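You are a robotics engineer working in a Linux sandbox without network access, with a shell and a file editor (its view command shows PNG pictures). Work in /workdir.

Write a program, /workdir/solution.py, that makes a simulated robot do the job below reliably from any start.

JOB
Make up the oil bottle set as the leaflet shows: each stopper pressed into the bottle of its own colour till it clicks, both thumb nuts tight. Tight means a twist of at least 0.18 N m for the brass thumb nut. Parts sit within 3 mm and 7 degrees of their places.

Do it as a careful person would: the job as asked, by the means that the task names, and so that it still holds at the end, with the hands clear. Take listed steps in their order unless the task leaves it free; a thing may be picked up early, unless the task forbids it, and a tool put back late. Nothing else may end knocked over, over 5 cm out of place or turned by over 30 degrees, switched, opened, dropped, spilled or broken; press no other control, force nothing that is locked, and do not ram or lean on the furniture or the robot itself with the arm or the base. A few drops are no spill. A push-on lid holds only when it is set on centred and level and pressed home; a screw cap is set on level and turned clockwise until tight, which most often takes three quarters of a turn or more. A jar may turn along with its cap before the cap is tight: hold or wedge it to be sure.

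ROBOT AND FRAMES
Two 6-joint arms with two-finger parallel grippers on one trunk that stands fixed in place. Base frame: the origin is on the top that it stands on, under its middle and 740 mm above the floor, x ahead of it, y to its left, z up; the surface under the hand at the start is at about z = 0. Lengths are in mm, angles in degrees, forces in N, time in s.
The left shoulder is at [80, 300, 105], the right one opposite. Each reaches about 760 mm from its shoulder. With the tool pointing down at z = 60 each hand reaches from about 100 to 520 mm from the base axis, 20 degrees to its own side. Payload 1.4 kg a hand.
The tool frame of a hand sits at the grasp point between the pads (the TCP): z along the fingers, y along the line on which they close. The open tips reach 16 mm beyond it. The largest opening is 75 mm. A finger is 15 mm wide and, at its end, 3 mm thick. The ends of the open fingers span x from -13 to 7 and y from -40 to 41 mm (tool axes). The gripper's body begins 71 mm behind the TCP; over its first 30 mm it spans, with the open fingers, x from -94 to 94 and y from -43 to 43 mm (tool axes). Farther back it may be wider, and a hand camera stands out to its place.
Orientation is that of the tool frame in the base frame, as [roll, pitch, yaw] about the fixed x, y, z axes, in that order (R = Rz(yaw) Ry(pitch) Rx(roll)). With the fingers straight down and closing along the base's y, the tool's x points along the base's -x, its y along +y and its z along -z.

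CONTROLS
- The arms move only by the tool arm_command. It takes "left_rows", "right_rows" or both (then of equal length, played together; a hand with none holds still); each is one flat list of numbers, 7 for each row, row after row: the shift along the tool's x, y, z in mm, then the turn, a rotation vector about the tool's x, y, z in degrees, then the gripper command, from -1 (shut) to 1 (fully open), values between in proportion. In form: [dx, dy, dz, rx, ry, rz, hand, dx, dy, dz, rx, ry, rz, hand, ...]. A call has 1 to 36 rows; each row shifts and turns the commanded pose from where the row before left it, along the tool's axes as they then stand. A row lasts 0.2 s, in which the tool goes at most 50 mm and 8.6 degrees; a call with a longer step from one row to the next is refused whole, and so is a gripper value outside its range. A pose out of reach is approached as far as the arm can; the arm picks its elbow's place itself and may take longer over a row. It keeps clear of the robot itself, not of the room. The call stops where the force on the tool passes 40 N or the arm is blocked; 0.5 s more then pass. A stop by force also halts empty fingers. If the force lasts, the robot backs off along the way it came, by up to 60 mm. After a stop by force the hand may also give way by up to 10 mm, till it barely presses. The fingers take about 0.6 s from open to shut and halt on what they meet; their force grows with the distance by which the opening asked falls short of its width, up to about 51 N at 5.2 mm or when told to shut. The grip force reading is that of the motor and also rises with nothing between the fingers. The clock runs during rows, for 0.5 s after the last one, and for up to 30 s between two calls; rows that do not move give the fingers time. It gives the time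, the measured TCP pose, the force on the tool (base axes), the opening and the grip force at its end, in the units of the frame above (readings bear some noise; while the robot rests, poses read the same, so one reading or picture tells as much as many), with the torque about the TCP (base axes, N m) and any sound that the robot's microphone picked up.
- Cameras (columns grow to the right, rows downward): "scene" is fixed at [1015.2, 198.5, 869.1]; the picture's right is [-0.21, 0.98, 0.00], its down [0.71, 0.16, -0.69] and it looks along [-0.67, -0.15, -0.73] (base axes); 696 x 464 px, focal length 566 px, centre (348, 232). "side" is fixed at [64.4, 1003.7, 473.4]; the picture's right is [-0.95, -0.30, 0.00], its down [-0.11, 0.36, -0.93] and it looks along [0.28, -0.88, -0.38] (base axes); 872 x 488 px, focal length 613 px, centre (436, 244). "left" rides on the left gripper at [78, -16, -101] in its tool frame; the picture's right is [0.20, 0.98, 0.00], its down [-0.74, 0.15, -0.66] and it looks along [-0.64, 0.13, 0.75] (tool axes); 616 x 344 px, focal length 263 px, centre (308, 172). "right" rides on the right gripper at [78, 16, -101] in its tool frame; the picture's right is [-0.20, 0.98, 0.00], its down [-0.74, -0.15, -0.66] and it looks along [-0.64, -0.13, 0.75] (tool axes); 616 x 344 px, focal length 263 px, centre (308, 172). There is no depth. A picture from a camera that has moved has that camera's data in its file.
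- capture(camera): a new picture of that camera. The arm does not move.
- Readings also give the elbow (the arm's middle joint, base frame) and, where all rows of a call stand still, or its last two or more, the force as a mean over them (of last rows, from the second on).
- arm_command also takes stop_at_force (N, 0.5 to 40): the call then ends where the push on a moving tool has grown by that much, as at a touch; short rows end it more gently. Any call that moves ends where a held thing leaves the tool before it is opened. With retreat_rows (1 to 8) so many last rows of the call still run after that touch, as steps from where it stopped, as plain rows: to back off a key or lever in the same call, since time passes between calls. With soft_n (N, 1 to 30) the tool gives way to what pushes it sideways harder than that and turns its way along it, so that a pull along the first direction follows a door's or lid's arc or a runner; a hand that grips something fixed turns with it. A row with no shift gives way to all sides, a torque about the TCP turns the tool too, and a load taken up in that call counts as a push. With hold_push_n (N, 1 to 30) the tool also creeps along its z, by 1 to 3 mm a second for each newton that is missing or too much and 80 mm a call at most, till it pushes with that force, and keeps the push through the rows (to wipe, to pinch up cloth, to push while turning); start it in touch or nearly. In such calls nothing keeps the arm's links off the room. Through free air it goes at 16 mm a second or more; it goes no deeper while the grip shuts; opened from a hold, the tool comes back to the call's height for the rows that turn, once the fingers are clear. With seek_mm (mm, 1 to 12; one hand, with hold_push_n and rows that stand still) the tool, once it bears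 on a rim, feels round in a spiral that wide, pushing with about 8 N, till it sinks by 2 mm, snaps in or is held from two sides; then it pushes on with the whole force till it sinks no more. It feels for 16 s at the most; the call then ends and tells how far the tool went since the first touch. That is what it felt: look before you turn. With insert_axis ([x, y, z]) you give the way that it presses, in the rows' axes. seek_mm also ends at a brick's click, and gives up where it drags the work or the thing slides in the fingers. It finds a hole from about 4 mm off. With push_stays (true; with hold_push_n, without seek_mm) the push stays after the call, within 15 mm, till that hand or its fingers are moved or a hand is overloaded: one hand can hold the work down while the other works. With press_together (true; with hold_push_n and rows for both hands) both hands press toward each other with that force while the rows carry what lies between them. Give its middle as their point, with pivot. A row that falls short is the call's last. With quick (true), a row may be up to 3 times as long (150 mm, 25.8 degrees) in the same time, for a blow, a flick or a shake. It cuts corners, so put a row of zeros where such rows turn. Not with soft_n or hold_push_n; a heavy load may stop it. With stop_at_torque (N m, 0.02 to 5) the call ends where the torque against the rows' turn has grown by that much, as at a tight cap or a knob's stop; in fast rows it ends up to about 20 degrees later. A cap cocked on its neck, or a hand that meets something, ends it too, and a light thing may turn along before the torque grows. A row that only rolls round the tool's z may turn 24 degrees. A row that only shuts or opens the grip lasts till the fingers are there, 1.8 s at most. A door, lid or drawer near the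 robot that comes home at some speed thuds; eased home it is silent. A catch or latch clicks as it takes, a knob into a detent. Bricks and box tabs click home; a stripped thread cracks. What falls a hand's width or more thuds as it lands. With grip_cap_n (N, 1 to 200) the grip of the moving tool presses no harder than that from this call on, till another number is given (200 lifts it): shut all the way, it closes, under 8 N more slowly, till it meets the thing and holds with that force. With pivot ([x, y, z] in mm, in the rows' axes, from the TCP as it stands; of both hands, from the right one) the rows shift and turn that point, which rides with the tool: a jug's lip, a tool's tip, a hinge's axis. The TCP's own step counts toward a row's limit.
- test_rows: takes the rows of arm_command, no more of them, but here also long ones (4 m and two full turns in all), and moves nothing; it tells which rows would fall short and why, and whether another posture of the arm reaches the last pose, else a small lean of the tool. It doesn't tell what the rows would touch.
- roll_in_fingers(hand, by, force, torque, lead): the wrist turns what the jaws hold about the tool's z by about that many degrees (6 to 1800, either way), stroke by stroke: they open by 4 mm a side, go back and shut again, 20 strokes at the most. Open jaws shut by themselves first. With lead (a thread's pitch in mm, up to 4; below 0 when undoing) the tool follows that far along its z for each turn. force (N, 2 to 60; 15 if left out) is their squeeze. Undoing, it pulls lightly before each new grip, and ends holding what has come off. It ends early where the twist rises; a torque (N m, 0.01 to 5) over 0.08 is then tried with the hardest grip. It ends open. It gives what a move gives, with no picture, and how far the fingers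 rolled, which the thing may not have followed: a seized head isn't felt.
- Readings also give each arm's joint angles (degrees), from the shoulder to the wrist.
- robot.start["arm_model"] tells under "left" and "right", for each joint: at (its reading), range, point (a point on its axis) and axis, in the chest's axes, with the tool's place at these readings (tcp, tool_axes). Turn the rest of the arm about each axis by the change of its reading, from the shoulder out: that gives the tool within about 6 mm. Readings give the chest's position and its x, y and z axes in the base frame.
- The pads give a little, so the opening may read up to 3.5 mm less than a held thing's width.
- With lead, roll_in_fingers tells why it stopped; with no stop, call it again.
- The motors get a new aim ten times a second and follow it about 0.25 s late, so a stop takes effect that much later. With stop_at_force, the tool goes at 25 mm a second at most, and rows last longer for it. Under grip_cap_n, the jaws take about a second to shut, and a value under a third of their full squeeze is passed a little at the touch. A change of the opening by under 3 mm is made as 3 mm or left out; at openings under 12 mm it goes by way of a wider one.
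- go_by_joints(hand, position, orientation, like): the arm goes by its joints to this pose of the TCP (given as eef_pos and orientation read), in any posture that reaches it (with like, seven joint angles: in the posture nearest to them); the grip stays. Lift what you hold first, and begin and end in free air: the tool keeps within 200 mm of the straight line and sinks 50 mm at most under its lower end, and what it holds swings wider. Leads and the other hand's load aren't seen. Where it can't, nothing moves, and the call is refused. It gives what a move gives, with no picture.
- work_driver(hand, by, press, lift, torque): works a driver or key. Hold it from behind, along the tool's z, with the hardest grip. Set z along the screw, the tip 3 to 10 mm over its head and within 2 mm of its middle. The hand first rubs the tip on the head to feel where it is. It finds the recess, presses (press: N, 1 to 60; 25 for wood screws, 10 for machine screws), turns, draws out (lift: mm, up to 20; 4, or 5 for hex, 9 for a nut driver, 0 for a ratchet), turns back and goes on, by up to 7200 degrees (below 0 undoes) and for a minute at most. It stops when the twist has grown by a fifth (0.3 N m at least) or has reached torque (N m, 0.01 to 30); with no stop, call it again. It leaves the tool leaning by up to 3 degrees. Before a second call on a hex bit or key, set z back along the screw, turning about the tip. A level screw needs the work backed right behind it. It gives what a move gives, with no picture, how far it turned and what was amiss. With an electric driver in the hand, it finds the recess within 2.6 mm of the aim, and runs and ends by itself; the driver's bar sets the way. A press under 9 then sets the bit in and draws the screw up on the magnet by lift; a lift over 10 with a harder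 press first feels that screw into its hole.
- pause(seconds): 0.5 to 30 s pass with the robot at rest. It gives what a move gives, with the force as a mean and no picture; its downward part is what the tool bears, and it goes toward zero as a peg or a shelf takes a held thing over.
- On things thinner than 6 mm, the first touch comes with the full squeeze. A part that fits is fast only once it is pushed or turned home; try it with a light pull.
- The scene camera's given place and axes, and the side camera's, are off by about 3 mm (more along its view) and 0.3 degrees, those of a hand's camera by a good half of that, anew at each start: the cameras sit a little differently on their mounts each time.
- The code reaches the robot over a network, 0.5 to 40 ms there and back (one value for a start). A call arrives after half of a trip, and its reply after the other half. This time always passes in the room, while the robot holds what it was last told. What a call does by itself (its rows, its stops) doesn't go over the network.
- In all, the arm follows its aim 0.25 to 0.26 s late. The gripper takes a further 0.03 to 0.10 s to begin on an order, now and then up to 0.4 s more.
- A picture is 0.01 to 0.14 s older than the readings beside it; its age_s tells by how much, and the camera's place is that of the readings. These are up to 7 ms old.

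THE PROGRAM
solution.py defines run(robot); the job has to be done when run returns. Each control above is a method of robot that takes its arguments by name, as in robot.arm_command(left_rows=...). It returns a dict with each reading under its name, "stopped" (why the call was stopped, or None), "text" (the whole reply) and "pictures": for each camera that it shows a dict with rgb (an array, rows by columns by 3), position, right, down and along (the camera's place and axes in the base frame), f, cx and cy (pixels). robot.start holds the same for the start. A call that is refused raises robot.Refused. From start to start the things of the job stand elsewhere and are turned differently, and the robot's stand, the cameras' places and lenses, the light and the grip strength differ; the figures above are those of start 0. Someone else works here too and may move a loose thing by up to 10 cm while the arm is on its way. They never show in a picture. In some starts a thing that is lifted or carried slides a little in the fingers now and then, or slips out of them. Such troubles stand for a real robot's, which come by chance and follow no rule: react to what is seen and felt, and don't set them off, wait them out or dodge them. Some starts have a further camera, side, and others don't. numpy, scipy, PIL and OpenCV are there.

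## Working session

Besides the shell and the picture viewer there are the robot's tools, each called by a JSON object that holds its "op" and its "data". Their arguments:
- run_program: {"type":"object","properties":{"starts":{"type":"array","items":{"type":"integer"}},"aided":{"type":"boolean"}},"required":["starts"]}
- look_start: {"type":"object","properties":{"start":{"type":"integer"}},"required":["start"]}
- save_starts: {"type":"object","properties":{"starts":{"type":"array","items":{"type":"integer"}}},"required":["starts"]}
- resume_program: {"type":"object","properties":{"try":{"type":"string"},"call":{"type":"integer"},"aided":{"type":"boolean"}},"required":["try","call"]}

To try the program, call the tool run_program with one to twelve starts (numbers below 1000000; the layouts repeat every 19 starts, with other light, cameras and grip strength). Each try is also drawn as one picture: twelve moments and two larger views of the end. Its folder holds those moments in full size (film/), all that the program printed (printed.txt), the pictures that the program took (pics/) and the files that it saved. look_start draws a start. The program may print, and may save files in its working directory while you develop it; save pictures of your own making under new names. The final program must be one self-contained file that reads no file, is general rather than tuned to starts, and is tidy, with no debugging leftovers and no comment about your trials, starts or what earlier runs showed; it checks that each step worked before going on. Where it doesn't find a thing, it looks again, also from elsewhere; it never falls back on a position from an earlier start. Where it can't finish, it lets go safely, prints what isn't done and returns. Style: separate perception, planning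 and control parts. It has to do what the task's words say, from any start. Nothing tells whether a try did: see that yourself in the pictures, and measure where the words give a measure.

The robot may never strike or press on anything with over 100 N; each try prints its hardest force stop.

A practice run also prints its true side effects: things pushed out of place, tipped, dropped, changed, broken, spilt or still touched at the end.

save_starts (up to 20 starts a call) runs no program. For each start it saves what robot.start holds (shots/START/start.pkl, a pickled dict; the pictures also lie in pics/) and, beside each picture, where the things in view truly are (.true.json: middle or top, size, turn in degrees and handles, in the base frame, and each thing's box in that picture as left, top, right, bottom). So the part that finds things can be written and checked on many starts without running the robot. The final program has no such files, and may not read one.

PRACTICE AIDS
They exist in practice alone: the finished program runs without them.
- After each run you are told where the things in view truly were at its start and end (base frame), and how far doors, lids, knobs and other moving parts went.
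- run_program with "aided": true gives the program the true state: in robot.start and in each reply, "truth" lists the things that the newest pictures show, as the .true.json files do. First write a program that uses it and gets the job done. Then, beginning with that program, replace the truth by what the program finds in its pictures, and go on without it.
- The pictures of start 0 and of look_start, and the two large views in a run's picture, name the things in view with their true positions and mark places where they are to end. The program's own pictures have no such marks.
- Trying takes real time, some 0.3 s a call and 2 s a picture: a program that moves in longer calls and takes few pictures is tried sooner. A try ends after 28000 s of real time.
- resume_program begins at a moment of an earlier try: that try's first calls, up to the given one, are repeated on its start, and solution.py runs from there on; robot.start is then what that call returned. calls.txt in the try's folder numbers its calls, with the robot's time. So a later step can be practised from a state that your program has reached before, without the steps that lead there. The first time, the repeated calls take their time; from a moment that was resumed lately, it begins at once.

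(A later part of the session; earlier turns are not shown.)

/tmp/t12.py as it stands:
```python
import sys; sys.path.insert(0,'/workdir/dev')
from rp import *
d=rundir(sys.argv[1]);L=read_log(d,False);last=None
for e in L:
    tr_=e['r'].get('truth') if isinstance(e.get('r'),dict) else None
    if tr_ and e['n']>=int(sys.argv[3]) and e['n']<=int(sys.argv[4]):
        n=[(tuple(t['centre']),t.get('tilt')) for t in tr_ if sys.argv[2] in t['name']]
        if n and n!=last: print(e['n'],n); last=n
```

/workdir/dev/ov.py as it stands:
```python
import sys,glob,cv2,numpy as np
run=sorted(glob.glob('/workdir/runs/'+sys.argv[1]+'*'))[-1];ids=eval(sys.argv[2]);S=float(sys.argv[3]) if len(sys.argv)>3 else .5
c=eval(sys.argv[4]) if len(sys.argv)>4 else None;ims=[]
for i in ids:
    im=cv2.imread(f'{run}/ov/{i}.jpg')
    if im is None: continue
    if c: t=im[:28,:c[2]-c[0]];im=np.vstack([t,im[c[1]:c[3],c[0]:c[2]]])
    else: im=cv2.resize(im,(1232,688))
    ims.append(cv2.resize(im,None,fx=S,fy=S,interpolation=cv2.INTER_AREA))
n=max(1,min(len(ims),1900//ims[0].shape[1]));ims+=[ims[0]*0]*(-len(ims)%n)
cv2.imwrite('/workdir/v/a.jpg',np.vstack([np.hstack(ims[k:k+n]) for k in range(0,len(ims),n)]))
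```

```bash
cd /workdir; grep -n "nut" runs/047_start1013/say.txt | grep -v "search\|stroke" | cut -c1-150 | head -50; python /tmp/t12.py 047_start1013 nut 1100 1800 | cut -c1-120 | awk '{print}' | head -90
```

```text
4:48 #17 p7 verify nut [520.3 655.2 8.0]
227:1517 #888 p394 == nut left 4.1 to caddy [-82.0 0.0 203.0] hold [-3.3 -24.9 -14.8 -4.1 1.1 17.8]
229:1526 #899 p398 gripped nut opening 24.8
236:1558 #925 p412 == fasten nut left 11.2 95.0
310:2188 #1190 p442 == nut left 4.1 to caddy [82.0 0.0 203.0] hold [11.8 -28.4 43.9 -3.4 -3.4 17.4]
312:2194 #1198 p445 gripped nut opening 24.3
315:2214 #1213 p452 verify nut [529.0 651.7 8.0]
316:2221 #1218 p454 == nut left 9.1 to caddy [82.0 0.0 203.0] hold [-5.9 -44.7 -14.2 -6.1 1.6 15.9]
318:2233 #1233 p462 gripped nut opening 23.0
331:2292 #1270 p482 SETBACK the nut doesn't come to rest in its place
336:2328 #1297 p497 in seat? nut False
337:2335 #1300 p498 == nut right 5.3 to caddy [82.0 0.0 203.0] hold [31.9 -24.5 101.3 1.4 -5.2 17.0]
339:2355 #1321 p511 gripped nut opening 23.0
346:2396 #1342 p523 SETBACK the nut doesn't come to rest in its place
350:2429 #1360 p532 == nut right 4.2 to caddy [82.0 0.0 203.0] hold [11.8 28.4 -43.9 2.2 -2.2 18.4]
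352:2437 #1369 p535 gripped nut opening 24.7
360:2482 #1394 p549 SETBACK the nut doesn't come to rest in its place
364:2525 #1414 p558 == nut right 4.6 to caddy [82.0 0.0 203.0] hold [11.8 28.4 -43.9 2.2 -2.2 18.4]
366:2532 #1422 p561 gripped nut opening 23.2
373:2584 #1446 p575 SETBACK the nut doesn't come to rest in its place
376:2620 #1460 p583 in seat? nut False
377:2633 #1467 p586 verify nut [444.0 9.5 8.0]
378:2645 #1472 p588 == nut left 5.5 to caddy [82.0 0.0 203.0] hold [39.0 10.4 -145.5 -2.7 -1.6 18.4]
380:2660 #1486 p593 gripped nut opening 24.7
388:2710 #1514 p609 == fasten nut left 11.6 119.99999999999999
1100 [((124.0, 75.0, 205.0), 0), ((516.0, 652.0, 8.0), 0)]
1137 [((124.0, 76.0, 205.0), 0), ((516.0, 652.0, 8.0), 0)]
1198 [((124.0, 76.0, 205.0), 0), ((516.0, 653.0, 8.0), 0)]
1199 [((124.0, 76.0, 205.0), 0), ((516.0, 652.0, 48.0), 0)]
1233 [((124.0, 76.0, 205.0), 0), ((530.0, 646.0, 8.0), 180)]
1234 [((124.0, 76.0, 205.0), 0), ((531.0, 646.0, 49.0), 180)]
1236 [((124.0, 76.0, 205.0), 0), ((381.0, 62.0, 255.0), 140)]
1237 [((124.0, 76.0, 205.0), 0), ((106.0, 13.0, 309.0), 123)]
1239 [((124.0, 76.0, 205.0), 0), ((288.0, 48.0, 243.0), 175)]
1240 [((124.0, 76.0, 205.0), 0), ((288.0, 48.0, 242.0), 175)]
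1245 [((124.0, 76.0, 205.0), 0), ((290.0, 44.0, 222.0), 175)]
1246 [((124.0, 76.0, 205.0), 0), ((290.0, 46.0, 223.0), 175)]
1249 [((124.0, 76.0, 205.0), 0), ((290.0, 44.0, 218.0), 173)]
1250 [((124.0, 76.0, 205.0), 0), ((290.0, 45.0, 223.0), 174)]
1254 [((124.0, 76.0, 205.0), 0), ((292.0, 44.0, 218.0), 173)]
1255 [((124.0, 76.0, 205.0), 0), ((291.0, 44.0, 221.0), 173)]
1256 [((124.0, 76.0, 205.0), 0), ((291.0, 45.0, 223.0), 174)]
1259 [((124.0, 76.0, 205.0), 0), ((285.0, 42.0, 225.0), 179)]
1262 [((124.0, 76.0, 205.0), 0), ((285.0, 43.0, 225.0), 180)]
1265 [((124.0, 76.0, 205.0), 0), ((285.0, 44.0, 213.0), 180)]
1268 [((124.0, 76.0, 205.0), 0), ((285.0, 44.0, 210.0), 179)]
1271 [((124.0, 76.0, 205.0), 0), ((284.0, 45.0, 266.0), 180)]
1278 [((124.0, 76.0, 205.0), 0), ((304.0, 216.0, 57.0), 178)]
1279 [((124.0, 76.0, 205.0), 0), ((305.0, 218.0, 55.0), 180)]
1283 [((124.0, 76.0, 205.0), 0), ((307.0, 220.0, 12.0), 180)]
1287 [((124.0, 76.0, 205.0), 0), ((306.0, 220.0, 11.0), 180)]
1288 [((124.0, 76.0, 205.0), 0), ((306.0, 220.0, 8.0), 180)]
1321 [((124.0, 76.0, 205.0), 0), ((304.0, 220.0, 8.0), 179)]
1322 [((124.0, 76.0, 205.0), 0), ((305.0, 219.0, 47.0), 179)]
1324 [((124.0, 76.0, 205.0), 0), ((219.0, 106.0, 299.0), 141)]
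1325 [((124.0, 76.0, 205.0), 0), ((199.0, 87.0, 313.0), 125)]
1327 [((124.0, 76.0, 205.0), 0), ((284.0, 44.0, 246.0), 173)]
1333 [((124.0, 76.0, 205.0), 0), ((284.0, 43.0, 223.0), 172)]
1334 [((124.0, 76.0, 205.0), 0), ((284.0, 44.0, 225.0), 172)]
1337 [((124.0, 76.0, 205.0), 0), ((285.0, 44.0, 213.0), 173)]
1340 [((124.0, 76.0, 205.0), 0), ((285.0, 45.0, 210.0), 173)]
1343 [((124.0, 76.0, 205.0), 0), ((286.0, 46.0, 246.0), 173)]
1350 [((124.0, 76.0, 205.0), 0), ((386.0, -40.0, 55.0), 173)]
1352 [((124.0, 76.0, 205.0), 0), ((387.0, -43.0, 12.0), 173)]
1355 [((124.0, 76.0, 205.0), 0), ((387.0, -44.0, 8.0), 180)]
1369 [((124.0, 76.0, 205.0), 0), ((388.0, -44.0, 8.0), 180)]
1370 [((124.0, 76.0, 205.0), 0), ((389.0, -44.0, 44.0), 180)]
1372 [((124.0, 76.0, 205.0), 0), ((313.0, -18.0, 162.0), 133)]
1373 [((124.0, 76.0, 205.0), 0), ((236.0, 47.0, 337.0), 154)]
1374 [((124.0, 76.0, 205.0), 0), ((237.0, 86.0, 278.0), 165)]
1376 [((124.0, 76.0, 205.0), 0), ((284.0, 45.0, 244.0), 180)]
1382 [((124.0, 76.0, 205.0), 0), ((285.0, 44.0, 223.0), 180)]
1383 [((124.0, 76.0, 205.0), 0), ((285.0, 45.0, 223.0), 179)]
1386 [((124.0, 76.0, 205.0), 0), ((285.0, 44.0, 224.0), 180)]
1389 [((124.0, 76.0, 205.0), 0), ((285.0, 43.0, 213.0), 180)]
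1392 [((124.0, 76.0, 205.0), 0), ((285.0, 44.0, 211.0), 180)]
1395 [((124.0, 76.0, 205.0), 0), ((287.0, 43.0, 242.0), 179)]
1402 [((124.0, 76.0, 205.0), 0), ((314.0, -34.0, 212.0), 138)]
1403 [((124.0, 76.0, 205.0), 0), ((377.0, -40.0, 174.0), 171)]
1404 [((124.0, 76.0, 205.0), 0), ((386.0, -40.0, 59.0), 179)]
1406 [((124.0, 76.0, 205.0), 0), ((387.0, -40.0, 13.0), 179)]
1408 [((124.0, 76.0, 205.0), 0), ((387.0, -41.0, 13.0), 179)]
1409 [((124.0, 76.0, 205.0), 0), ((387.0, -41.0, 8.0), 180)]
1423 [((124.0, 76.0, 205.0), 0), ((387.0, -41.0, 44.0), 179)]
1425 [((124.0, 76.0, 205.0), 0), ((323.0, -28.0, 200.0), 140)]
1426 [((124.0, 76.0, 205.0), 0), ((272.0, 41.0, 249.0), 169)]
1427 [((124.0, 76.0, 205.0), 0), ((262.0, 51.0, 255.0), 174)]
1429 [((124.0, 76.0, 205.0), 0), ((281.0, 45.0, 246.0), 179)]
1435 [((124.0, 76.0, 205.0), 0), ((284.0, 44.0, 224.0), 179)]
1436 [((124.0, 76.0, 205.0), 0), ((285.0, 44.0, 226.0), 179)]
1439 [((124.0, 76.0, 205.0), 0), ((285.0, 44.0, 214.0), 180)]
1442 [((124.0, 76.0, 205.0), 0), ((285.0, 44.0, 211.0), 180)]
1447 [((124.0, 76.0, 205.0), 0), ((284.0, 44.0, 242.0), 179)]
1454 [((124.0, 76.0, 205.0), 0), ((305.0, -45.0, 176.0), 138)]
1455 [((124.0, 76.0, 205.0), 0), ((438.0, 8.0, 9.0), 10)]
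1456 [((124.0, 76.0, 205.0), 0), ((440.0, 8.0, 8.0), 0)]
1486 [((124.0, 76.0, 205.0), 0), ((440.0, 7.0, 8.0), 0)]
1487 [((124.0, 76.0, 205.0), 0), ((440.0, 7.0, 45.0), 0)]
1489 [((124.0, 76.0, 205.0), 0), ((248.0, 31.0, 239.0), 10)]
1491 [((124.0, 76.0, 205.0), 0), ((283.0, 45.0, 242.0), 0)]
1497 [((124.0, 76.0, 205.0), 0), ((285.0, 45.0, 220.0), 0)]
1501 [((124.0, 76.0, 205.0), 0), ((284.0, 44.0, 221.0), 0)]
1504 [((124.0, 76.0, 205.0), 0), ((285.0, 44.0, 211.0), 0)]
1541 [((124.0, 76.0, 205.0), 0), ((285.0, 44.0, 210.0), 0)]
1559 [((124.0, 76.0, 205.0), 0), ((285.0, 44.0, 209.0), 0)]
1577 [((124.0, 76.0, 205.0), 0), ((285.0, 44.0, 208.0), 0)]
1598 [((124.0, 76.0, 205.0), 0), ((285.0, 44.0, 207.0), 0)]
1616 [((124.0, 76.0, 205.0), 0), ((285.0, 44.0, 206.0), 0)]
1634 [((124.0, 76.0, 205.0), 0), ((285.0, 44.0, 205.0), 0)]
1666 [((125.0, 76.0, 205.0), 0), ((285.0, 44.0, 205.0), 0)]
1686 [((125.0, 77.0, 205.0), 0), ((285.0, 44.0, 205.0), 0)]
1706 [((124.0, 77.0, 205.0), 0), ((285.0, 44.0, 205.0), 0)]
1742 [((125.0, 77.0, 205.0), 0), ((285.0, 44.0, 205.0), 0)]
1746 [((125.0, 77.0, 205.0), 0), ((285.0, 45.0, 205.0), 0)]
1755 [((125.0, 77.0, 205.0), 0), ((285.0, 44.0, 205.0), 0)]
```

```bash
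cd /workdir; for f in runs/04[0-7]*/say.txt; do awk -v f=$f '/gate 6.2/{g=$NF; p=1} /down/{if(p){printf "%s/%s ", g, $NF; p=0}} END{print f}' $f; done; grep -v search runs/047_start1010/say.txt | sed -n '/#990/,/#1029/p' | cut -c1-150
```

```text
runs/040_start44/say.txt
runs/040_start45/say.txt
runs/040_start46/say.txt
runs/040_start47/say.txt
runs/040_start48/say.txt
runs/040_start49/say.txt
runs/040_start50/say.txt
runs/040_start51/say.txt
runs/040_start52/say.txt
runs/040_start53/say.txt
runs/040_start54/say.txt
runs/040_start55/say.txt
runs/042_start1000/say.txt
runs/042_start1002/say.txt
runs/043_start1000/say.txt
runs/044_start1000/say.txt
runs/044_start1002/say.txt
runs/045_start1000/say.txt
-0.1/-0.1 -0.1/-0.1 runs/046_start1004/say.txt
runs/046_start1005/say.txt
-0.2/-0.3 -0.2/-0.3 runs/046_start1006/say.txt
-0.2/-0.2 -0.6/-0.9 runs/046_start1007/say.txt
-0.1/0.0 0.3/0.3 runs/046_start1008/say.txt
0.6/0.5 0.2/0.2 runs/046_start1009/say.txt
runs/046_start1010/say.txt
-0.4/-0.4 0.0/-0.0 runs/046_start1011/say.txt
-0.3/-0.2 2.2/2.2 runs/047_start1005/say.txt
0.1/0.1 -0.9/-3.7 -2.3/-4.9 -1.8/-4.1 -2.2/-3.7 -2.4/-5.3 -2.2/-4.3 runs/047_start1010/say.txt
-0.2/-0.3 -0.2/-0.2 runs/047_start1012/say.txt
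-0.2/-0.2 -1.7/-4.7 -1.2/-4.3 -1.9/-4.5 -1.4/-4.3 0.0/-0.1 runs/047_start1013/say.txt
0.8/0.8 0.5/0.4 runs/047_start1014/say.txt
-0.4/-0.4 -0.7/-0.4 runs/047_start1015/say.txt
-0.6/-0.7 -0.5/-0.5 runs/047_start1016/say.txt
0.3/0.1 0.2/-0.0 runs/047_start1017/say.txt
1825 #990 p373    T3 0.25 ((-102.0, 205.0), -87.0)
1835 #996 p374 == nut left 4.0 to caddy [82.0 0.0 203.0] hold [27.4 -21.0 102.3 1.3 -4.7 17.4]
1839 #1003 p377   off [0.3 -1.1 0.5] sunk 0.0
1840 #1004 p377 gripped nut opening 23.9
1841 #1005 p377 stopped in row 10 (left hand): the held thing left the tool; the commanded pose is now the measured one
1841 #1006 p377 SETBACK the left arm was stopped in row 10 (left hand): the held thing left the tool; the commanded pose is now the measured one
1854 #1017 p383 verify nut [133.5 333.8 8.0]
1859 #1020 p384 == nut left 35.6 to None [390.0 0.0 0.0] hold [-15.7 27.2 58.6 1.6 2.7 18.4]
1866 #1028 p387   off [0.2 0.8 1.1] sunk 0.0
1867 #1029 p387 gripped nut opening 24.2
```

```bash
cd /workdir; grep -v search runs/047_start1005/say.txt | grep -n "" | sed -n '/82.0 0.0 203.0/,$p' | grep -v "twist\|stroke" | tail -45 | cut -c1-150 | head -24; python /tmp/t12.py 047_start1005 nut 1000 1800 | cut -c1-120 | tail -14
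```

```text
280:2052 #1157 p475 in seat? nut None
281:2077 #1171 p480 in seat? nut None
282:2092 #1180 p483 SETBACK the caddy or the nut can't be found
283:2097 #1184 p486 in seat? nut False
284:2099 #1185 p487 in seat? nut False
285:2107 #1190 p489 in seat? nut None
286:2123 #1200 p493 in seat? nut False
287:2127 #1202 p494 in seat? nut False
288:2131 #1205 p495 in seat? nut False
289:2134 #1207 p496 in seat? nut False
290:2142 #1211 p498 in seat? nut False
291:2142 #1211 p498 verify nut [499.0 -659.2 8.0]
292:2151 #1220 p502 SETBACK the caddy or the nut can't be found
293:2155 #1224 p505 in seat? nut False
294:2157 #1225 p506 in seat? nut False
295:2165 #1230 p508 in seat? nut None
296:2171 #1234 p510 in seat? nut False
297:2195 #1251 p516 in seat? nut False
298:2213 #1262 p520 in seat? nut False
299:2213 #1262 p520 SETBACK the caddy or the nut can't be found
300:2217 #1266 p523 in seat? nut False
301:2219 #1267 p524 in seat? nut False
302:2227 #1272 p526 in seat? nut None
303:2232 #1276 p528 in seat? nut False
1054 [((298.0, 150.0, 8.0), 180), ((128.0, -116.0, 205.0), 0)]
1057 [((294.0, 154.0, 8.0), 180), ((128.0, -116.0, 205.0), 0)]
1058 [((294.0, 155.0, 44.0), 180), ((128.0, -116.0, 205.0), 0)]
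1062 [((226.0, -106.0, 341.0), 130), ((128.0, -116.0, 205.0), 0)]
1064 [((292.0, -101.0, 242.0), 180), ((128.0, -116.0, 205.0), 0)]
1071 [((291.0, -100.0, 225.0), 179), ((128.0, -116.0, 205.0), 0)]
1072 [((291.0, -100.0, 223.0), 179), ((128.0, -116.0, 205.0), 0)]
1077 [((292.0, -99.0, 217.0), 180), ((128.0, -116.0, 205.0), 0)]
1082 [((292.0, -99.0, 217.0), 179), ((128.0, -116.0, 205.0), 0)]
1088 [((295.0, -93.0, 211.0), 123), ((128.0, -116.0, 205.0), 0)]
```

```bash
cd /workdir; cat src/e_vision.py
```

```text
# ======================================================================
# Perception: fitting a shape to a picture
# ======================================================================
def ramp(value, zero, one):
    return np.clip((value - zero) / (one - zero), 0, 1)


def likeness(tones, paint):
    """How much tones (lightness, redness, blueness) look like a paint, from 0 to 1."""
    light, red, blue = cv2.split(cv2.GaussianBlur(tones, (0, 0), 1) if paint == "white" else tones)
    colour, hue = cv2.cartToPolar(red, -blue, angleInDegrees=True)
    tests = {
        "oak": ((colour, 0.2, 0.31), (hue, 32, 42), (hue, 78, 69), (light, -2, -1.4)),
        "beech": ((colour, 0.08, 0.16), (colour + 0.15 * light, 0.45, 0.3), (hue, 30, 42),
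                  (hue, 78, 68)),
        "brass": ((colour + 0.5 * light.clip(0), 0.3, 0.5), (hue, 61, 69), (hue, 115, 100)),
        "pale": ((colour, 0.07, 0.14), (colour + 0.3 * light, 0.4, 0.3), (hue, 38, 48),
                 (hue, 85, 72), (light, -1.0, -0.4)),
        "dark": ((colour, 0.16, 0.28), (hue, 12, 24), (hue, 60, 51), (light, -0.1, -0.45)),
        "green": ((red, -0.06, -0.14), (blue, 0.02, -0.05)),
        "blue": ((blue - red, 0.15, 0.3), (blue, 0.03, 0.12)),
        "black": ((light, -0.5, -1.1), (red, -0.02, 0.07), (blue, -0.5, -0.3)),
        "white": ((red, 0.015, 0.04), (colour, 0.26, 0.16), (light, -1.0, -0.5)),
    }[paint]
    return np.min([ramp(*test) for test in tests], 0)


class Lens:
    """How a camera sees points that are given in its axes."""

    def __init__(self, data, blockers):
        self.focal, self.centre = data["f"], np.array([data["cx"], data["cy"]]) - 0.5
        self.size = np.array(np.shape(data["rgb"])[1::-1])
        self.blockers, self.balls = blockers, np.zeros((0, 4))

    def project(self, points):
        return points[..., :2] / np.maximum(points[..., 2:], 10) * self.focal + self.centre

    def rays(self, pixels):
        pixels = np.asarray(pixels, float)
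        return np.concatenate([(pixels - self.centre) / self.focal, 0 * pixels[..., :1] + 1], -1)

    def shows(self, points):
        """Which points, in the camera's axes, lie in the picture and not behind the robot."""
        shown = (points[:, 2] > 25) & (np.abs(self.project(points) - self.size / 2)
                                       < self.size / 2 - 4).all(1)
        for solid in self.blockers:
            shown[shown] = ~solid.hides(points[shown], np.zeros(3), 2.0)
        sight = unit(points[shown])
        along = sight @ self.balls[:, :3].T
        hit = dot(self.balls[:, :3], self.balls[:, :3]) - along ** 2 < self.balls[:, 3] ** 2
        shown[shown] = ~(hit & (along > 0) & (along < dot(sight, points[shown])[:, None])).any(1)
        return shown


class Picture(Lens):
    """A camera's picture, prepared for finding edges and paints."""

    def __init__(self, data, camera, blockers):
        super().__init__(data, blockers)
        self.camera, self.maps = camera, {}
        self.rgb = np.asarray(data["rgb"], np.float32)
        self.channels = self.rgb @ np.float32(
            [[1 / 3, 0.7, -0.5], [1 / 3, 0, 1], [1 / 3, -0.7, -0.5]])

    def grain(self, thing):
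        """How many millimetres of a thing a pixel covers."""
        return np.linalg.norm(thing.middle() - self.camera.where()[:3, 3]) / self.focal

    def is_far_from(self, thing):
        return self.grain(thing) > 1.1

    def can_verify(self, thing):
        """Whether it is a hand camera's picture, and fine enough to tell if a thing is there."""
        return self.camera.parent is not None and self.grain(thing) < 1.8

    def tones(self):
        """Each pixel's lightness, redness and blueness against those of the table."""
        if "tones" not in self.maps:
            logs = np.log(cv2.GaussianBlur(self.rgb, (0, 0), 0.6) + 10)
            tones = logs @ np.float32([[1 / 3, 1, 0], [1 / 3, -1, -1], [1 / 3, 0, 1]])
            pixels = np.mgrid[0:self.size[0]:6, 0:self.size[1]:6].reshape(2, -1).T
            pose = self.camera.where()
            rays = self.rays(pixels) @ pose[:3, :3].T
            ground = pose[:3, 3] - rays * pose[2, 3] / np.minimum(rays[:, 2:], -1e-3)
            bare = (np.abs(ground[:, :2] - (270, 50)) < (380, 650)).all(1)
            bare[bare] = self.shows(carry(inverse(pose), ground[bare]))
            self.maps["tones"] = tones - self.camera.table_tone(
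                tones[pixels[bare, 1], pixels[bare, 0]])
        return self.maps["tones"]

    def paint(self, name):
        """How much each pixel looks like a paint, from 0 to 1."""
        if name not in self.maps:
            self.maps[name] = likeness(self.tones(), name)
        return self.maps[name]

    def flow(self):
        """The edges' strength (up to 1) and direction, as twice their angle."""
        if "flow" not in self.maps:
            smooth = cv2.GaussianBlur(self.channels, (0, 0), 0.7)
            gx, gy = (cv2.Sobel(smooth, cv2.CV_32F, *way, scale=1 / 8) for way in ((1, 0), (0, 1)))
            xx, yy, xy = (cv2.transform(a * b, np.ones((1, 3)))
                          for a, b in ((gx, gx), (gy, gy), (gx, gy)))
            norm = xx + yy + (1.5 + 0.03 * smooth[..., 0]) ** 2
            self.maps["flow"] = np.dstack([(xx - yy) / norm, 2 * xy / norm])
        return self.maps["flow"]

    def blurred(self, name, blur):
        if (name, blur) not in self.maps:
            image = self.flow() if name == "flow" else self.paint(name)
            self.maps[name, blur] = cv2.GaussianBlur(image, (0, 0), blur) if blur > 1 else image
        return self.maps[name, blur]


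def sample(image, pixels):
    """The image's values at an array of rows of pixels."""
    return cv2.remap(image, pixels.astype(np.float32), None, cv2.INTER_LINEAR,
                     borderMode=cv2.BORDER_REPLICATE)


def unhidden(points, things):
    """Which points, in a camera's axes, lie behind none of these things (kind, pose)."""
    free, sight = np.ones(len(points), bool), unit(points)
    for kind, pose in things:
        middle = carry(pose, kind.middle)
        along = sight @ middle
        near = free & (middle @ middle - along ** 2 < kind.size ** 2 / 4)
        near &= along - kind.size / 2 < dot(sight, points)
        if near.any():
            back = inverse(pose)
            own = carry(back, points[near])
            free[near] = ~np.any([solid.hides(own, back[:3, 3], 0.7)
                                  for solid in kind.shape.solids], 0)
    return free


def thinned(items, count):
    return items[np.linspace(0, len(items) - 1, min(count, len(items))).astype(int)]


class Contour:
    """The points on a shape's edges that a picture should show, at a pose in the camera's axes."""

    def __init__(self, picture, shape, pose, others=(), most=400):
        self.picture, self.pose = picture, pose
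        eye = inverse(pose)[:3, 3]
        points, across, paints, outer = shape.outline(eye)

        def exposed(keep):
            near = points[keep] + unit(eye - points[keep]) * 1.5
            return keep[~np.any([solid.hides(near, eye, -0.5) for solid in shape.solids], 0)]

        def in_view(keep):
            keep = keep[picture.shows(carry(pose, points[keep]))]
            return keep[unhidden(carry(pose, points[keep]), others)]

        whole = exposed(thinned(np.arange(len(points)), 2 * most))
        keep = in_view(whole)
        self.share = len(keep) / max(len(whole), 1)
        if 5 < len(keep) < most / 4 and len(points) > 2 * most > 500:
            keep = exposed(in_view(np.arange(len(points))))
        keep = thinned(keep, most)
        self.points, self.across = points[keep], across[keep]
        self.paints, self.outer = paints[keep], outer[keep]

    def __len__(self):
        return np.count_nonzero(self.paints != FAINT)

    def length(self):
        """Its length in the picture, in stretches of three pixels."""
        return len(np.unique((self.drawn(self.pose)[0] / 3).astype(int), axis=0))

    def suits(self, pose):
        """Whether another pose is so like its own that the same edges show."""
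        return (np.abs(self.drawn(pose)[0] - self.drawn(self.pose)[0]).max() < 4
                and np.abs(step_between(self.pose, pose)[:3]).max() < 6 * RAD)

    def absorb(self, other, pose):
        """Adds the points of another contour, which has this pose in the first one's axes."""
        self.points = np.vstack([self.points, carry(pose, other.points)])
        self.across = np.vstack([self.across, other.across @ pose[:3, :3].T])
        self.paints, self.outer = np.r_[self.paints, other.paints], np.r_[self.outer, other.outer]

    def drawn(self, pose, pick=slice(None)):
        """The pixels of the points and the edges' normals there, at one pose or at many."""
        across = self.across[pick] @ np.swapaxes(pose[..., :2, :3], -1, -2)
        return self.picture.project(carry(pose, self.points[pick])), unit(across)

    def slopes(self, pose):
        """How far each pixel moves, in its two axes, for a step of the pose."""
        seen = carry(pose, self.points)
        lens = np.zeros((len(seen), 2, 3))
        lens[:, 0, 0] = lens[:, 1, 1] = 1
        lens[:, :, 2] = -seen[:, :2] / seen[:, 2:]
        lens = lens * (self.picture.focal / seen[:, 2, None, None]) @ pose[:3, :3]
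        return np.concatenate([np.cross(self.points[:, None], lens), lens], 2)

    def scores(self, poses, blur, most=90):
        """How well the edges and paints agree with the picture at each pose."""
        pick = thinned(np.flatnonzero(self.paints != FAINT), most)
        pixels, normals = self.drawn(poses, pick)
        flow = sample(self.picture.blurred("flow", blur), pixels)
        nx, ny = normals[..., 0], normals[..., 1]
        score = (flow[..., 0] * (nx * nx - ny * ny) + flow[..., 1] * 2 * nx * ny) * blur ** 0.6
        for paint in set(self.paints[pick]) - {CREASE}:
            image, mine = self.picture.blurred(PAINTS[paint], blur), self.paints[pick] == paint
            aside = normals[:, mine] * (0.8 + blur * 0.7)
            score[:, mine] += 0.7 * (
                sample(image, pixels[:, mine] - aside)
                - 0.6 * self.outer[pick][mine] * sample(image, pixels[:, mine] + aside))
        return score.mean(1)

    def offsets(self, pose, reach):
        """How far along its normal each point's nearest edge lies, and how clear that is."""
        pixels, normals = self.drawn(pose)
        steps = np.arange(-reach - 1.5, reach + 1.51, 0.5)
        line = pixels[:, None] + normals[:, None] * steps[:, None]
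        along = normals[:, None, ::-1] * (1, -1)
        values = sum(sample(self.picture.channels, line + along * k) for k in (-1, 0, 1)) / 3
        rise = np.linalg.norm(values[:, 4:] + values[:, 3:-1] - values[:, 1:-3] - values[:, :-4],
                              axis=2) / 2
        clear = (rise / (0.04 * values[:, 2:-2, 0] + 2.5))[:, 1:-1]
        steps = steps[3:-3]
        clear = (clear > 0.8) * clear ** 2 / (clear ** 2 + 4)
        clear *= (rise[:, 1:-1] >= rise[:, :-2]) & (rise[:, 1:-1] > rise[:, 2:])
        best = (clear * np.exp(-(steps / reach) ** 2 * 1.4)).argmax(1)
        rows = np.arange(len(best))
        before, peak, after = (rise[rows, best + k] for k in range(3))
        fine = 0.25 * (before - after) / np.minimum(before - 2 * peak + after, -1e-6)
        return steps[best] + np.clip(fine, -0.5, 0.5), clear[rows, best]


def root_of(covariance):
    values, vectors = np.linalg.eigh(covariance)
    return vectors * np.sqrt(np.maximum(values, 0))


def search(contour, pose, covariance, effort=1200):
    """The best-scoring pose within the uncertainty about a pose, coarse to fine; and its score."""
    root = root_of(covariance)
    moves = contour.slopes(pose) @ root
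    sizes, ways = np.linalg.eigh(np.einsum("nai,naj->ij", moves, moves) / len(moves))
    sizes, root = np.sqrt(np.maximum(sizes, 1e-9)), root @ ways
    blur = 1
    while blur < 16 and np.prod(np.maximum(1, 2.2 * sizes / blur)) > effort:
        blur *= 2
    random = np.random.default_rng(0)
    count = int(np.clip(3 * np.prod(np.maximum(1, 2.2 * sizes / blur)), 40, effort))
    tries = random.normal(size=(count, 6)) * 1.35 * (sizes > 0.3 * blur)
    tries[0] = 0
    for blur in [b for b in (16, 8, 4, 2, 1) if b <= blur] + [1]:
        steps = tries @ root.T
        poses = pose @ frame(rot(steps[:, :3]), steps[:, 3:])
        scores = contour.scores(poses, blur)
        best = np.argsort(0.006 * dot(tries, tries) - scores)[:8]
        found = poses[best[0]], scores[best[0]]
        jitter = random.normal(size=(effort // 50, 8, 6)) * np.minimum(0.7, 0.6 * blur / sizes)
        jitter[0] = 0
        tries = (tries[best] + jitter).reshape(-1, 6)
    return found


class Fit:
    """A contour's pose, drawn onto the picture's edges from a start, under a prior.

    Blur and shading make a silhouette look a little too wide or too narrow, which is not to be
    taken for nearness; so its swelling, in pixels, is fitted along."""

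    def __init__(self, contour, start, prior, covariance, reaches=(3, 2.5, 2)):
        self.contour, self.pose, self.length = contour, start, contour.length()
        scale = contour.picture.focal / np.linalg.norm(carry(start, contour.points.mean(0)))
        swelling = 0.2 ** 2 + (0.05 * scale) ** 2
        doubt = block_diag(covariance, swelling)
        for reach in reaches:
            offsets, clear = contour.offsets(self.pose, reach)
            pixels, normals = contour.drawn(self.pose)
            slopes = np.c_[np.einsum("na,nai->ni", normals, contour.slopes(self.pose)),
                           contour.outer]
            trust = np.sqrt(20 * self.length) / len(pixels) / (0.25 * reach) ** 2
            away, step = np.r_[step_between(self.pose, prior), 0], np.zeros(7)
            for _ in range(4):
                weights = trust * clear / (1 + ((offsets - slopes @ step) / (0.25 * reach)) ** 2)
                information, pull = (slopes.T * weights) @ slopes, (slopes.T * weights) @ offsets
                step = away + doubt @ np.linalg.solve(np.eye(7) + information @ doubt,
                                                      pull - information @ away)
            self.pose = nudged(self.pose, step[:6])
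        share = information[:6, 6] / (information[6, 6] + 1 / swelling)
        self.information = information[:6, :6] - np.outer(share, information[6, :6])
        self.pull = pull[:6] - share * pull[6] - self.information @ step[:6]
        matches = (np.abs(offsets - slopes @ step) < 0.9) * np.minimum(2.5 * clear, 1)
        self.matched = matches[contour.paints != FAINT].mean()
        away = step_between(self.pose, prior)
        self.surprise = away @ np.linalg.solve(covariance + spread(0.1, 0.2), away)

    def merit(self):
        return self.matched - 0.006 * self.surprise

    def painted(self):
        """How much of what lies just inside the contour has the right paint."""
        contour = self.contour
        pixels, normals = contour.drawn(self.pose)
        inside = [sample(contour.picture.paint(PAINTS[paint]),
                         (pixels - 1.5 * normals)[None, contour.paints == paint])[0]
                  for paint in set(contour.paints) - {CREASE, FAINT}]
        return min([part.mean() for part in inside if len(part) > 0.2 * len(contour)], default=0)

    def measurement(self, scale=0.0):
        """The pose, information and pull for the filter, less what the shapes may be off, in their
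        places and by so much of their size."""
        sight = np.r_[np.zeros(3), self.contour.points.mean(0) - inverse(self.pose)[:3, 3]]
        doubt = spread(0.1, 0.15) + np.outer(sight, sight) * scale ** 2
        soften = np.linalg.inv(np.eye(6) + self.information @ doubt)
        return self.pose, soften @ self.information, soften @ self.pull


class Camera(Node):
    """A camera that is fixed in the room or rides on an arm."""

    def __init__(self, belief, data, arm=None):
        axes = np.array([data["right"], data["down"], data["along"]]).T
        pose = frame(Rotation.from_matrix(axes).as_matrix(), data["position"])
        if arm:
            super().__init__(belief, arm, inverse(arm.reading) @ pose, spread(0.2, 1.8))
        else:
            super().__init__(belief, None, pose, spread(0.35, (3, 3, 6)))
        self.data, self.tones = data, []

    def blockers(self, opening):
        back = inverse(self.pose)
        return [Solid(carry(back, solid.points)) for solid in gripper_solids(opening)]

    def lens(self, opening=None):
        return Lens(self.data, self.blockers(opening) if self.parent else [])

    def develop(self, data):
        return Picture(data, self, self.blockers(self.parent.opening) if self.parent else [])

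    def table_tone(self, tones):
        """The table's tone in a picture, from pixels that look at it or at things on it."""
        usual = np.median(self.tones, 0) if self.tones else np.zeros(3)
        grey = tones[np.abs(tones[:, 1:] - usual[1:]).max(1) < (0.08 if self.tones else 0.22)]
        if len(grey) > 150:
            self.tones.append(np.r_[np.percentile(grey[:, 0], 60), np.median(grey[:, 1:], 0)])
            return np.float32(self.tones[-1])
        return np.float32(usual if self.tones else (4.8, 0, 0))
```

```bash
cd /workdir; python /tmp/t12.py 047_start1005 nut 0 1056 | cut -c1-120 | tail -12; grep -v "search\|twist\|stroke" runs/047_start1005/say.txt | sed -n '/#9[6-9][0-9] \|#10[0-9][0-9] /p' | cut -c1-170 | head -40; grep -n SETBACK runs/04[067]*/say.txt | grep -v "can't be found\|come to rest" | cut -c1-190
```

```text
0 [((363.0, 223.0, 8.0), 0), ((558.0, 115.0, 8.0), 0)]
769 [((364.0, 223.0, 8.0), 1), ((558.0, 115.0, 8.0), 0)]
770 [((363.0, 224.0, 46.0), 1), ((558.0, 115.0, 8.0), 0)]
1054 [((298.0, 150.0, 8.0), 180), ((128.0, -116.0, 205.0), 0)]
1888 #1036 p410    T3 0.28 ((21.0, 46.0), 10.0)
1898 #1042 p411 == nut right 4.2 to caddy [82.0 0.0 203.0] hold [11.8 -28.4 43.9 -3.4 -3.4 17.4]
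1910 #1056 p419   off [-0.4 1.3 1.7] sunk 0.0
1911 #1057 p419 gripped nut opening 24.4
1933 #1070 p427    miss [0.1 -0.4 -0.4 0.9 -0.3 27.7] F [-0.7 -0.7 -1.3]
1940 #1076 p431    miss [-0.1 0.1 -0.1 -0.2 -0.5 8.6] F [1.3 1.0 0.4]
1947 #1081 p435    miss [0.6 -0.2 0.2 -0.4 1.4 2.2] F [0.4 1.3 2.9]
1947 #1081 p435   gate 6.2 0 height 2.2
1953 #1086 p439    miss [1.3 -0.1 0.2 -0.2 1.5 2.2] F [-0.8 0.9 4.2]
1953 #1086 p439   down 2.2
1960 #1093 p443 released unseen nut
runs/046_start1004/say.txt:172:1214 #675 p310 SETBACK no way found to take the next part to its place
runs/046_start1005/say.txt:7:290 #24 p10 SETBACK the green bottle isn't where it was
runs/046_start1005/say.txt:54:603 #190 p84 SETBACK the black bottle isn't where it was
runs/046_start1005/say.txt:179:1303 #685 p317 SETBACK the white stopper isn't where it was
runs/046_start1005/say.txt:193:1380 #744 p345 SETBACK the white stopper isn't where it was
runs/046_start1005/say.txt:196:1408 #764 p354 SETBACK the white stopper isn't where it was
runs/046_start1005/say.txt:201:1439 #786 p365 SETBACK the white stopper isn't where it was
runs/046_start1005/say.txt:208:1479 #812 p378 SETBACK the white stopper isn't where it was
runs/046_start1005/say.txt:214:1516 #837 p390 SETBACK the white stopper isn't where it was
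runs/046_start1008/say.txt:56:532 #204 p90 SETBACK the right arm was stopped in row 8 (right hand): the held thing left the tool; the commanded pose is now the measured one
runs/046_start1010/say.txt:151:1066 #568 p260 SETBACK the green stopper isn't where it was
runs/046_start1010/say.txt:155:1088 #587 p270 SETBACK the green stopper isn't where it was
runs/046_start1010/say.txt:168:1148 #633 p294 SETBACK the green stopper isn't where it was
runs/046_start1010/say.txt:173:1180 #655 p305 SETBACK the green stopper isn't where it was
runs/047_start1005/say.txt:151:1067 #593 p275 SETBACK the right hand doesn't get to the blue stopper
runs/047_start1005/say.txt:197:1321 #773 p354 SETBACK the left arm was stopped in row 19 (left hand): the held thing left the tool; the commanded pose is now the measured one
runs/047_start1005/say.txt:267:1967 #1100 p447 SETBACK the nut isn't in its place
runs/047_start1010/say.txt:276:1841 #1006 p377 SETBACK the left arm was stopped in row 10 (left hand): the held thing left the tool; the commanded pose is now the measured one
runs/047_start1013/say.txt:48:478 #164 p67 SETBACK the left arm was stopped in row 11 (left hand): the held thing left the tool; the commanded pose is now the measured one
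runs/047_start1013/say.txt:49:501 #177 p74 SETBACK the black bottle isn't where it was
runs/047_start1013/say.txt:50:525 #190 p81 SETBACK the black bottle isn't where it was
runs/047_start1013/say.txt:160:1134 #637 p287 SETBACK the green stopper has turned in the fingers
runs/047_start1013/say.txt:314:2198 #1202 p446 SETBACK the left arm was stopped in row 10 (left hand): the held thing left the tool; the commanded pose is now the measured one
runs/047_start1013/say.txt:375:2615 #1456 p580 SETBACK the right arm was stopped in row 27 (right hand): the held thing left the tool; the commanded pose is now the measured one
runs/047_start1014/say.txt:144:970 #553 p251 SETBACK the blue stopper has turned in the fingers
runs/047_start1015/say.txt:129:899 #507 p236 SETBACK the black stopper has turned in the fingers
runs/047_start1017/say.txt:93:765 #362 p171 SETBACK the collar isn't where it was
runs/047_start1017/say.txt:144:1023 #558 p264 SETBACK the green stopper has turned in the fingers
```

```bash
cd /workdir; cat /tmp/t10.py; cat dev/ed.py; for f in runs/04[67]*/say.txt; do grep " gate " $f; done | awk '{g=$5; d=g-$NF; if(d>2) {n[g]++; if(!(g in m)||d<m[g])m[g]=d; if(d<5.5) c[g]++}} END{for(g in n) print g,n[g],m[g],c[g]}'; python dev/ov.py 047_start1010 "[383,384,385,387,413,415]" .5
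```

```text
import sys;sys.path.insert(0,'/workdir/dev')
from rp import *
run,step,name,last=sys.argv[1],sys.argv[2],sys.argv[3],int(sys.argv[4])
k=restore(run,step);w=k.world;lib.say=lambda *a:None
_F=lib.Fit
class F(_F):
    def __init__(s,c,start,prior,cov,*a):
        super().__init__(c,start,prior,cov,*a)
        col=name.split()[0]
        if col in [PAINTS[p] for p in set(c.paints) if p not in (CREASE,FAINT)] and np.ptp(c.points,axis=0).max()<40:
            px,n=c.drawn(s.pose)
            ins={PAINTS[p]:(round(float(sample(c.picture.paint(PAINTS[p]),(px-1.5*n)[None,c.paints==p])[0].mean()),2),int((c.paints==p).sum())) for p in set(c.paints)-{CREASE,FAINT}}
            T=c.picture.camera.where()@s.pose
            print('p%d'%w.pictures_taken,sys._getframe(1).f_code.co_name,'m %.2f sur %.0f len %d share %.2f sc %.2f'%(s.matched,s.surprise,s.length,c.share,c.scores(s.pose[None],1)[0]),ins,T[:3,3].round(),T[:3,2].round(2))
lib.Fit=F
_p=World.photograph
def ph(s,n):
    if s.pictures_taken>=last: raise SystemExit
    return _p(s,n)
World.photograph=ph
k.attempt(k.complete,k.seats[int(step)])
def sub(f,a,b,n=1):
    f='/workdir/src/'+f.replace('.py','')+'.py' if '/' not in f else f
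    s=open(f).read();assert s.count(a)>=1,(f,a);open(f,'w').write(s.replace(a,b) if n==0 else s.replace(a,b,n))
def between(f,a,b,new):
    """replace from a (inclusive) up to b (exclusive; None = end)"""
    f='/workdir/src/'+f.replace('.py','')+'.py' if '/' not in f else f
    s=open(f).read();i=s.index(a);j=len(s) if b is None else s.index(b,i+len(a));open(f,'w').write(s[:i]+new+s[j:])
36.5 64 7.4 
6.2 38 3.9 3
14 1 8 
16 61 5.9 
25 14 7.7 
28 16 6.7 
34 64 6.7 
36 32 7 
54 64 6 
56 16 7.2 
```

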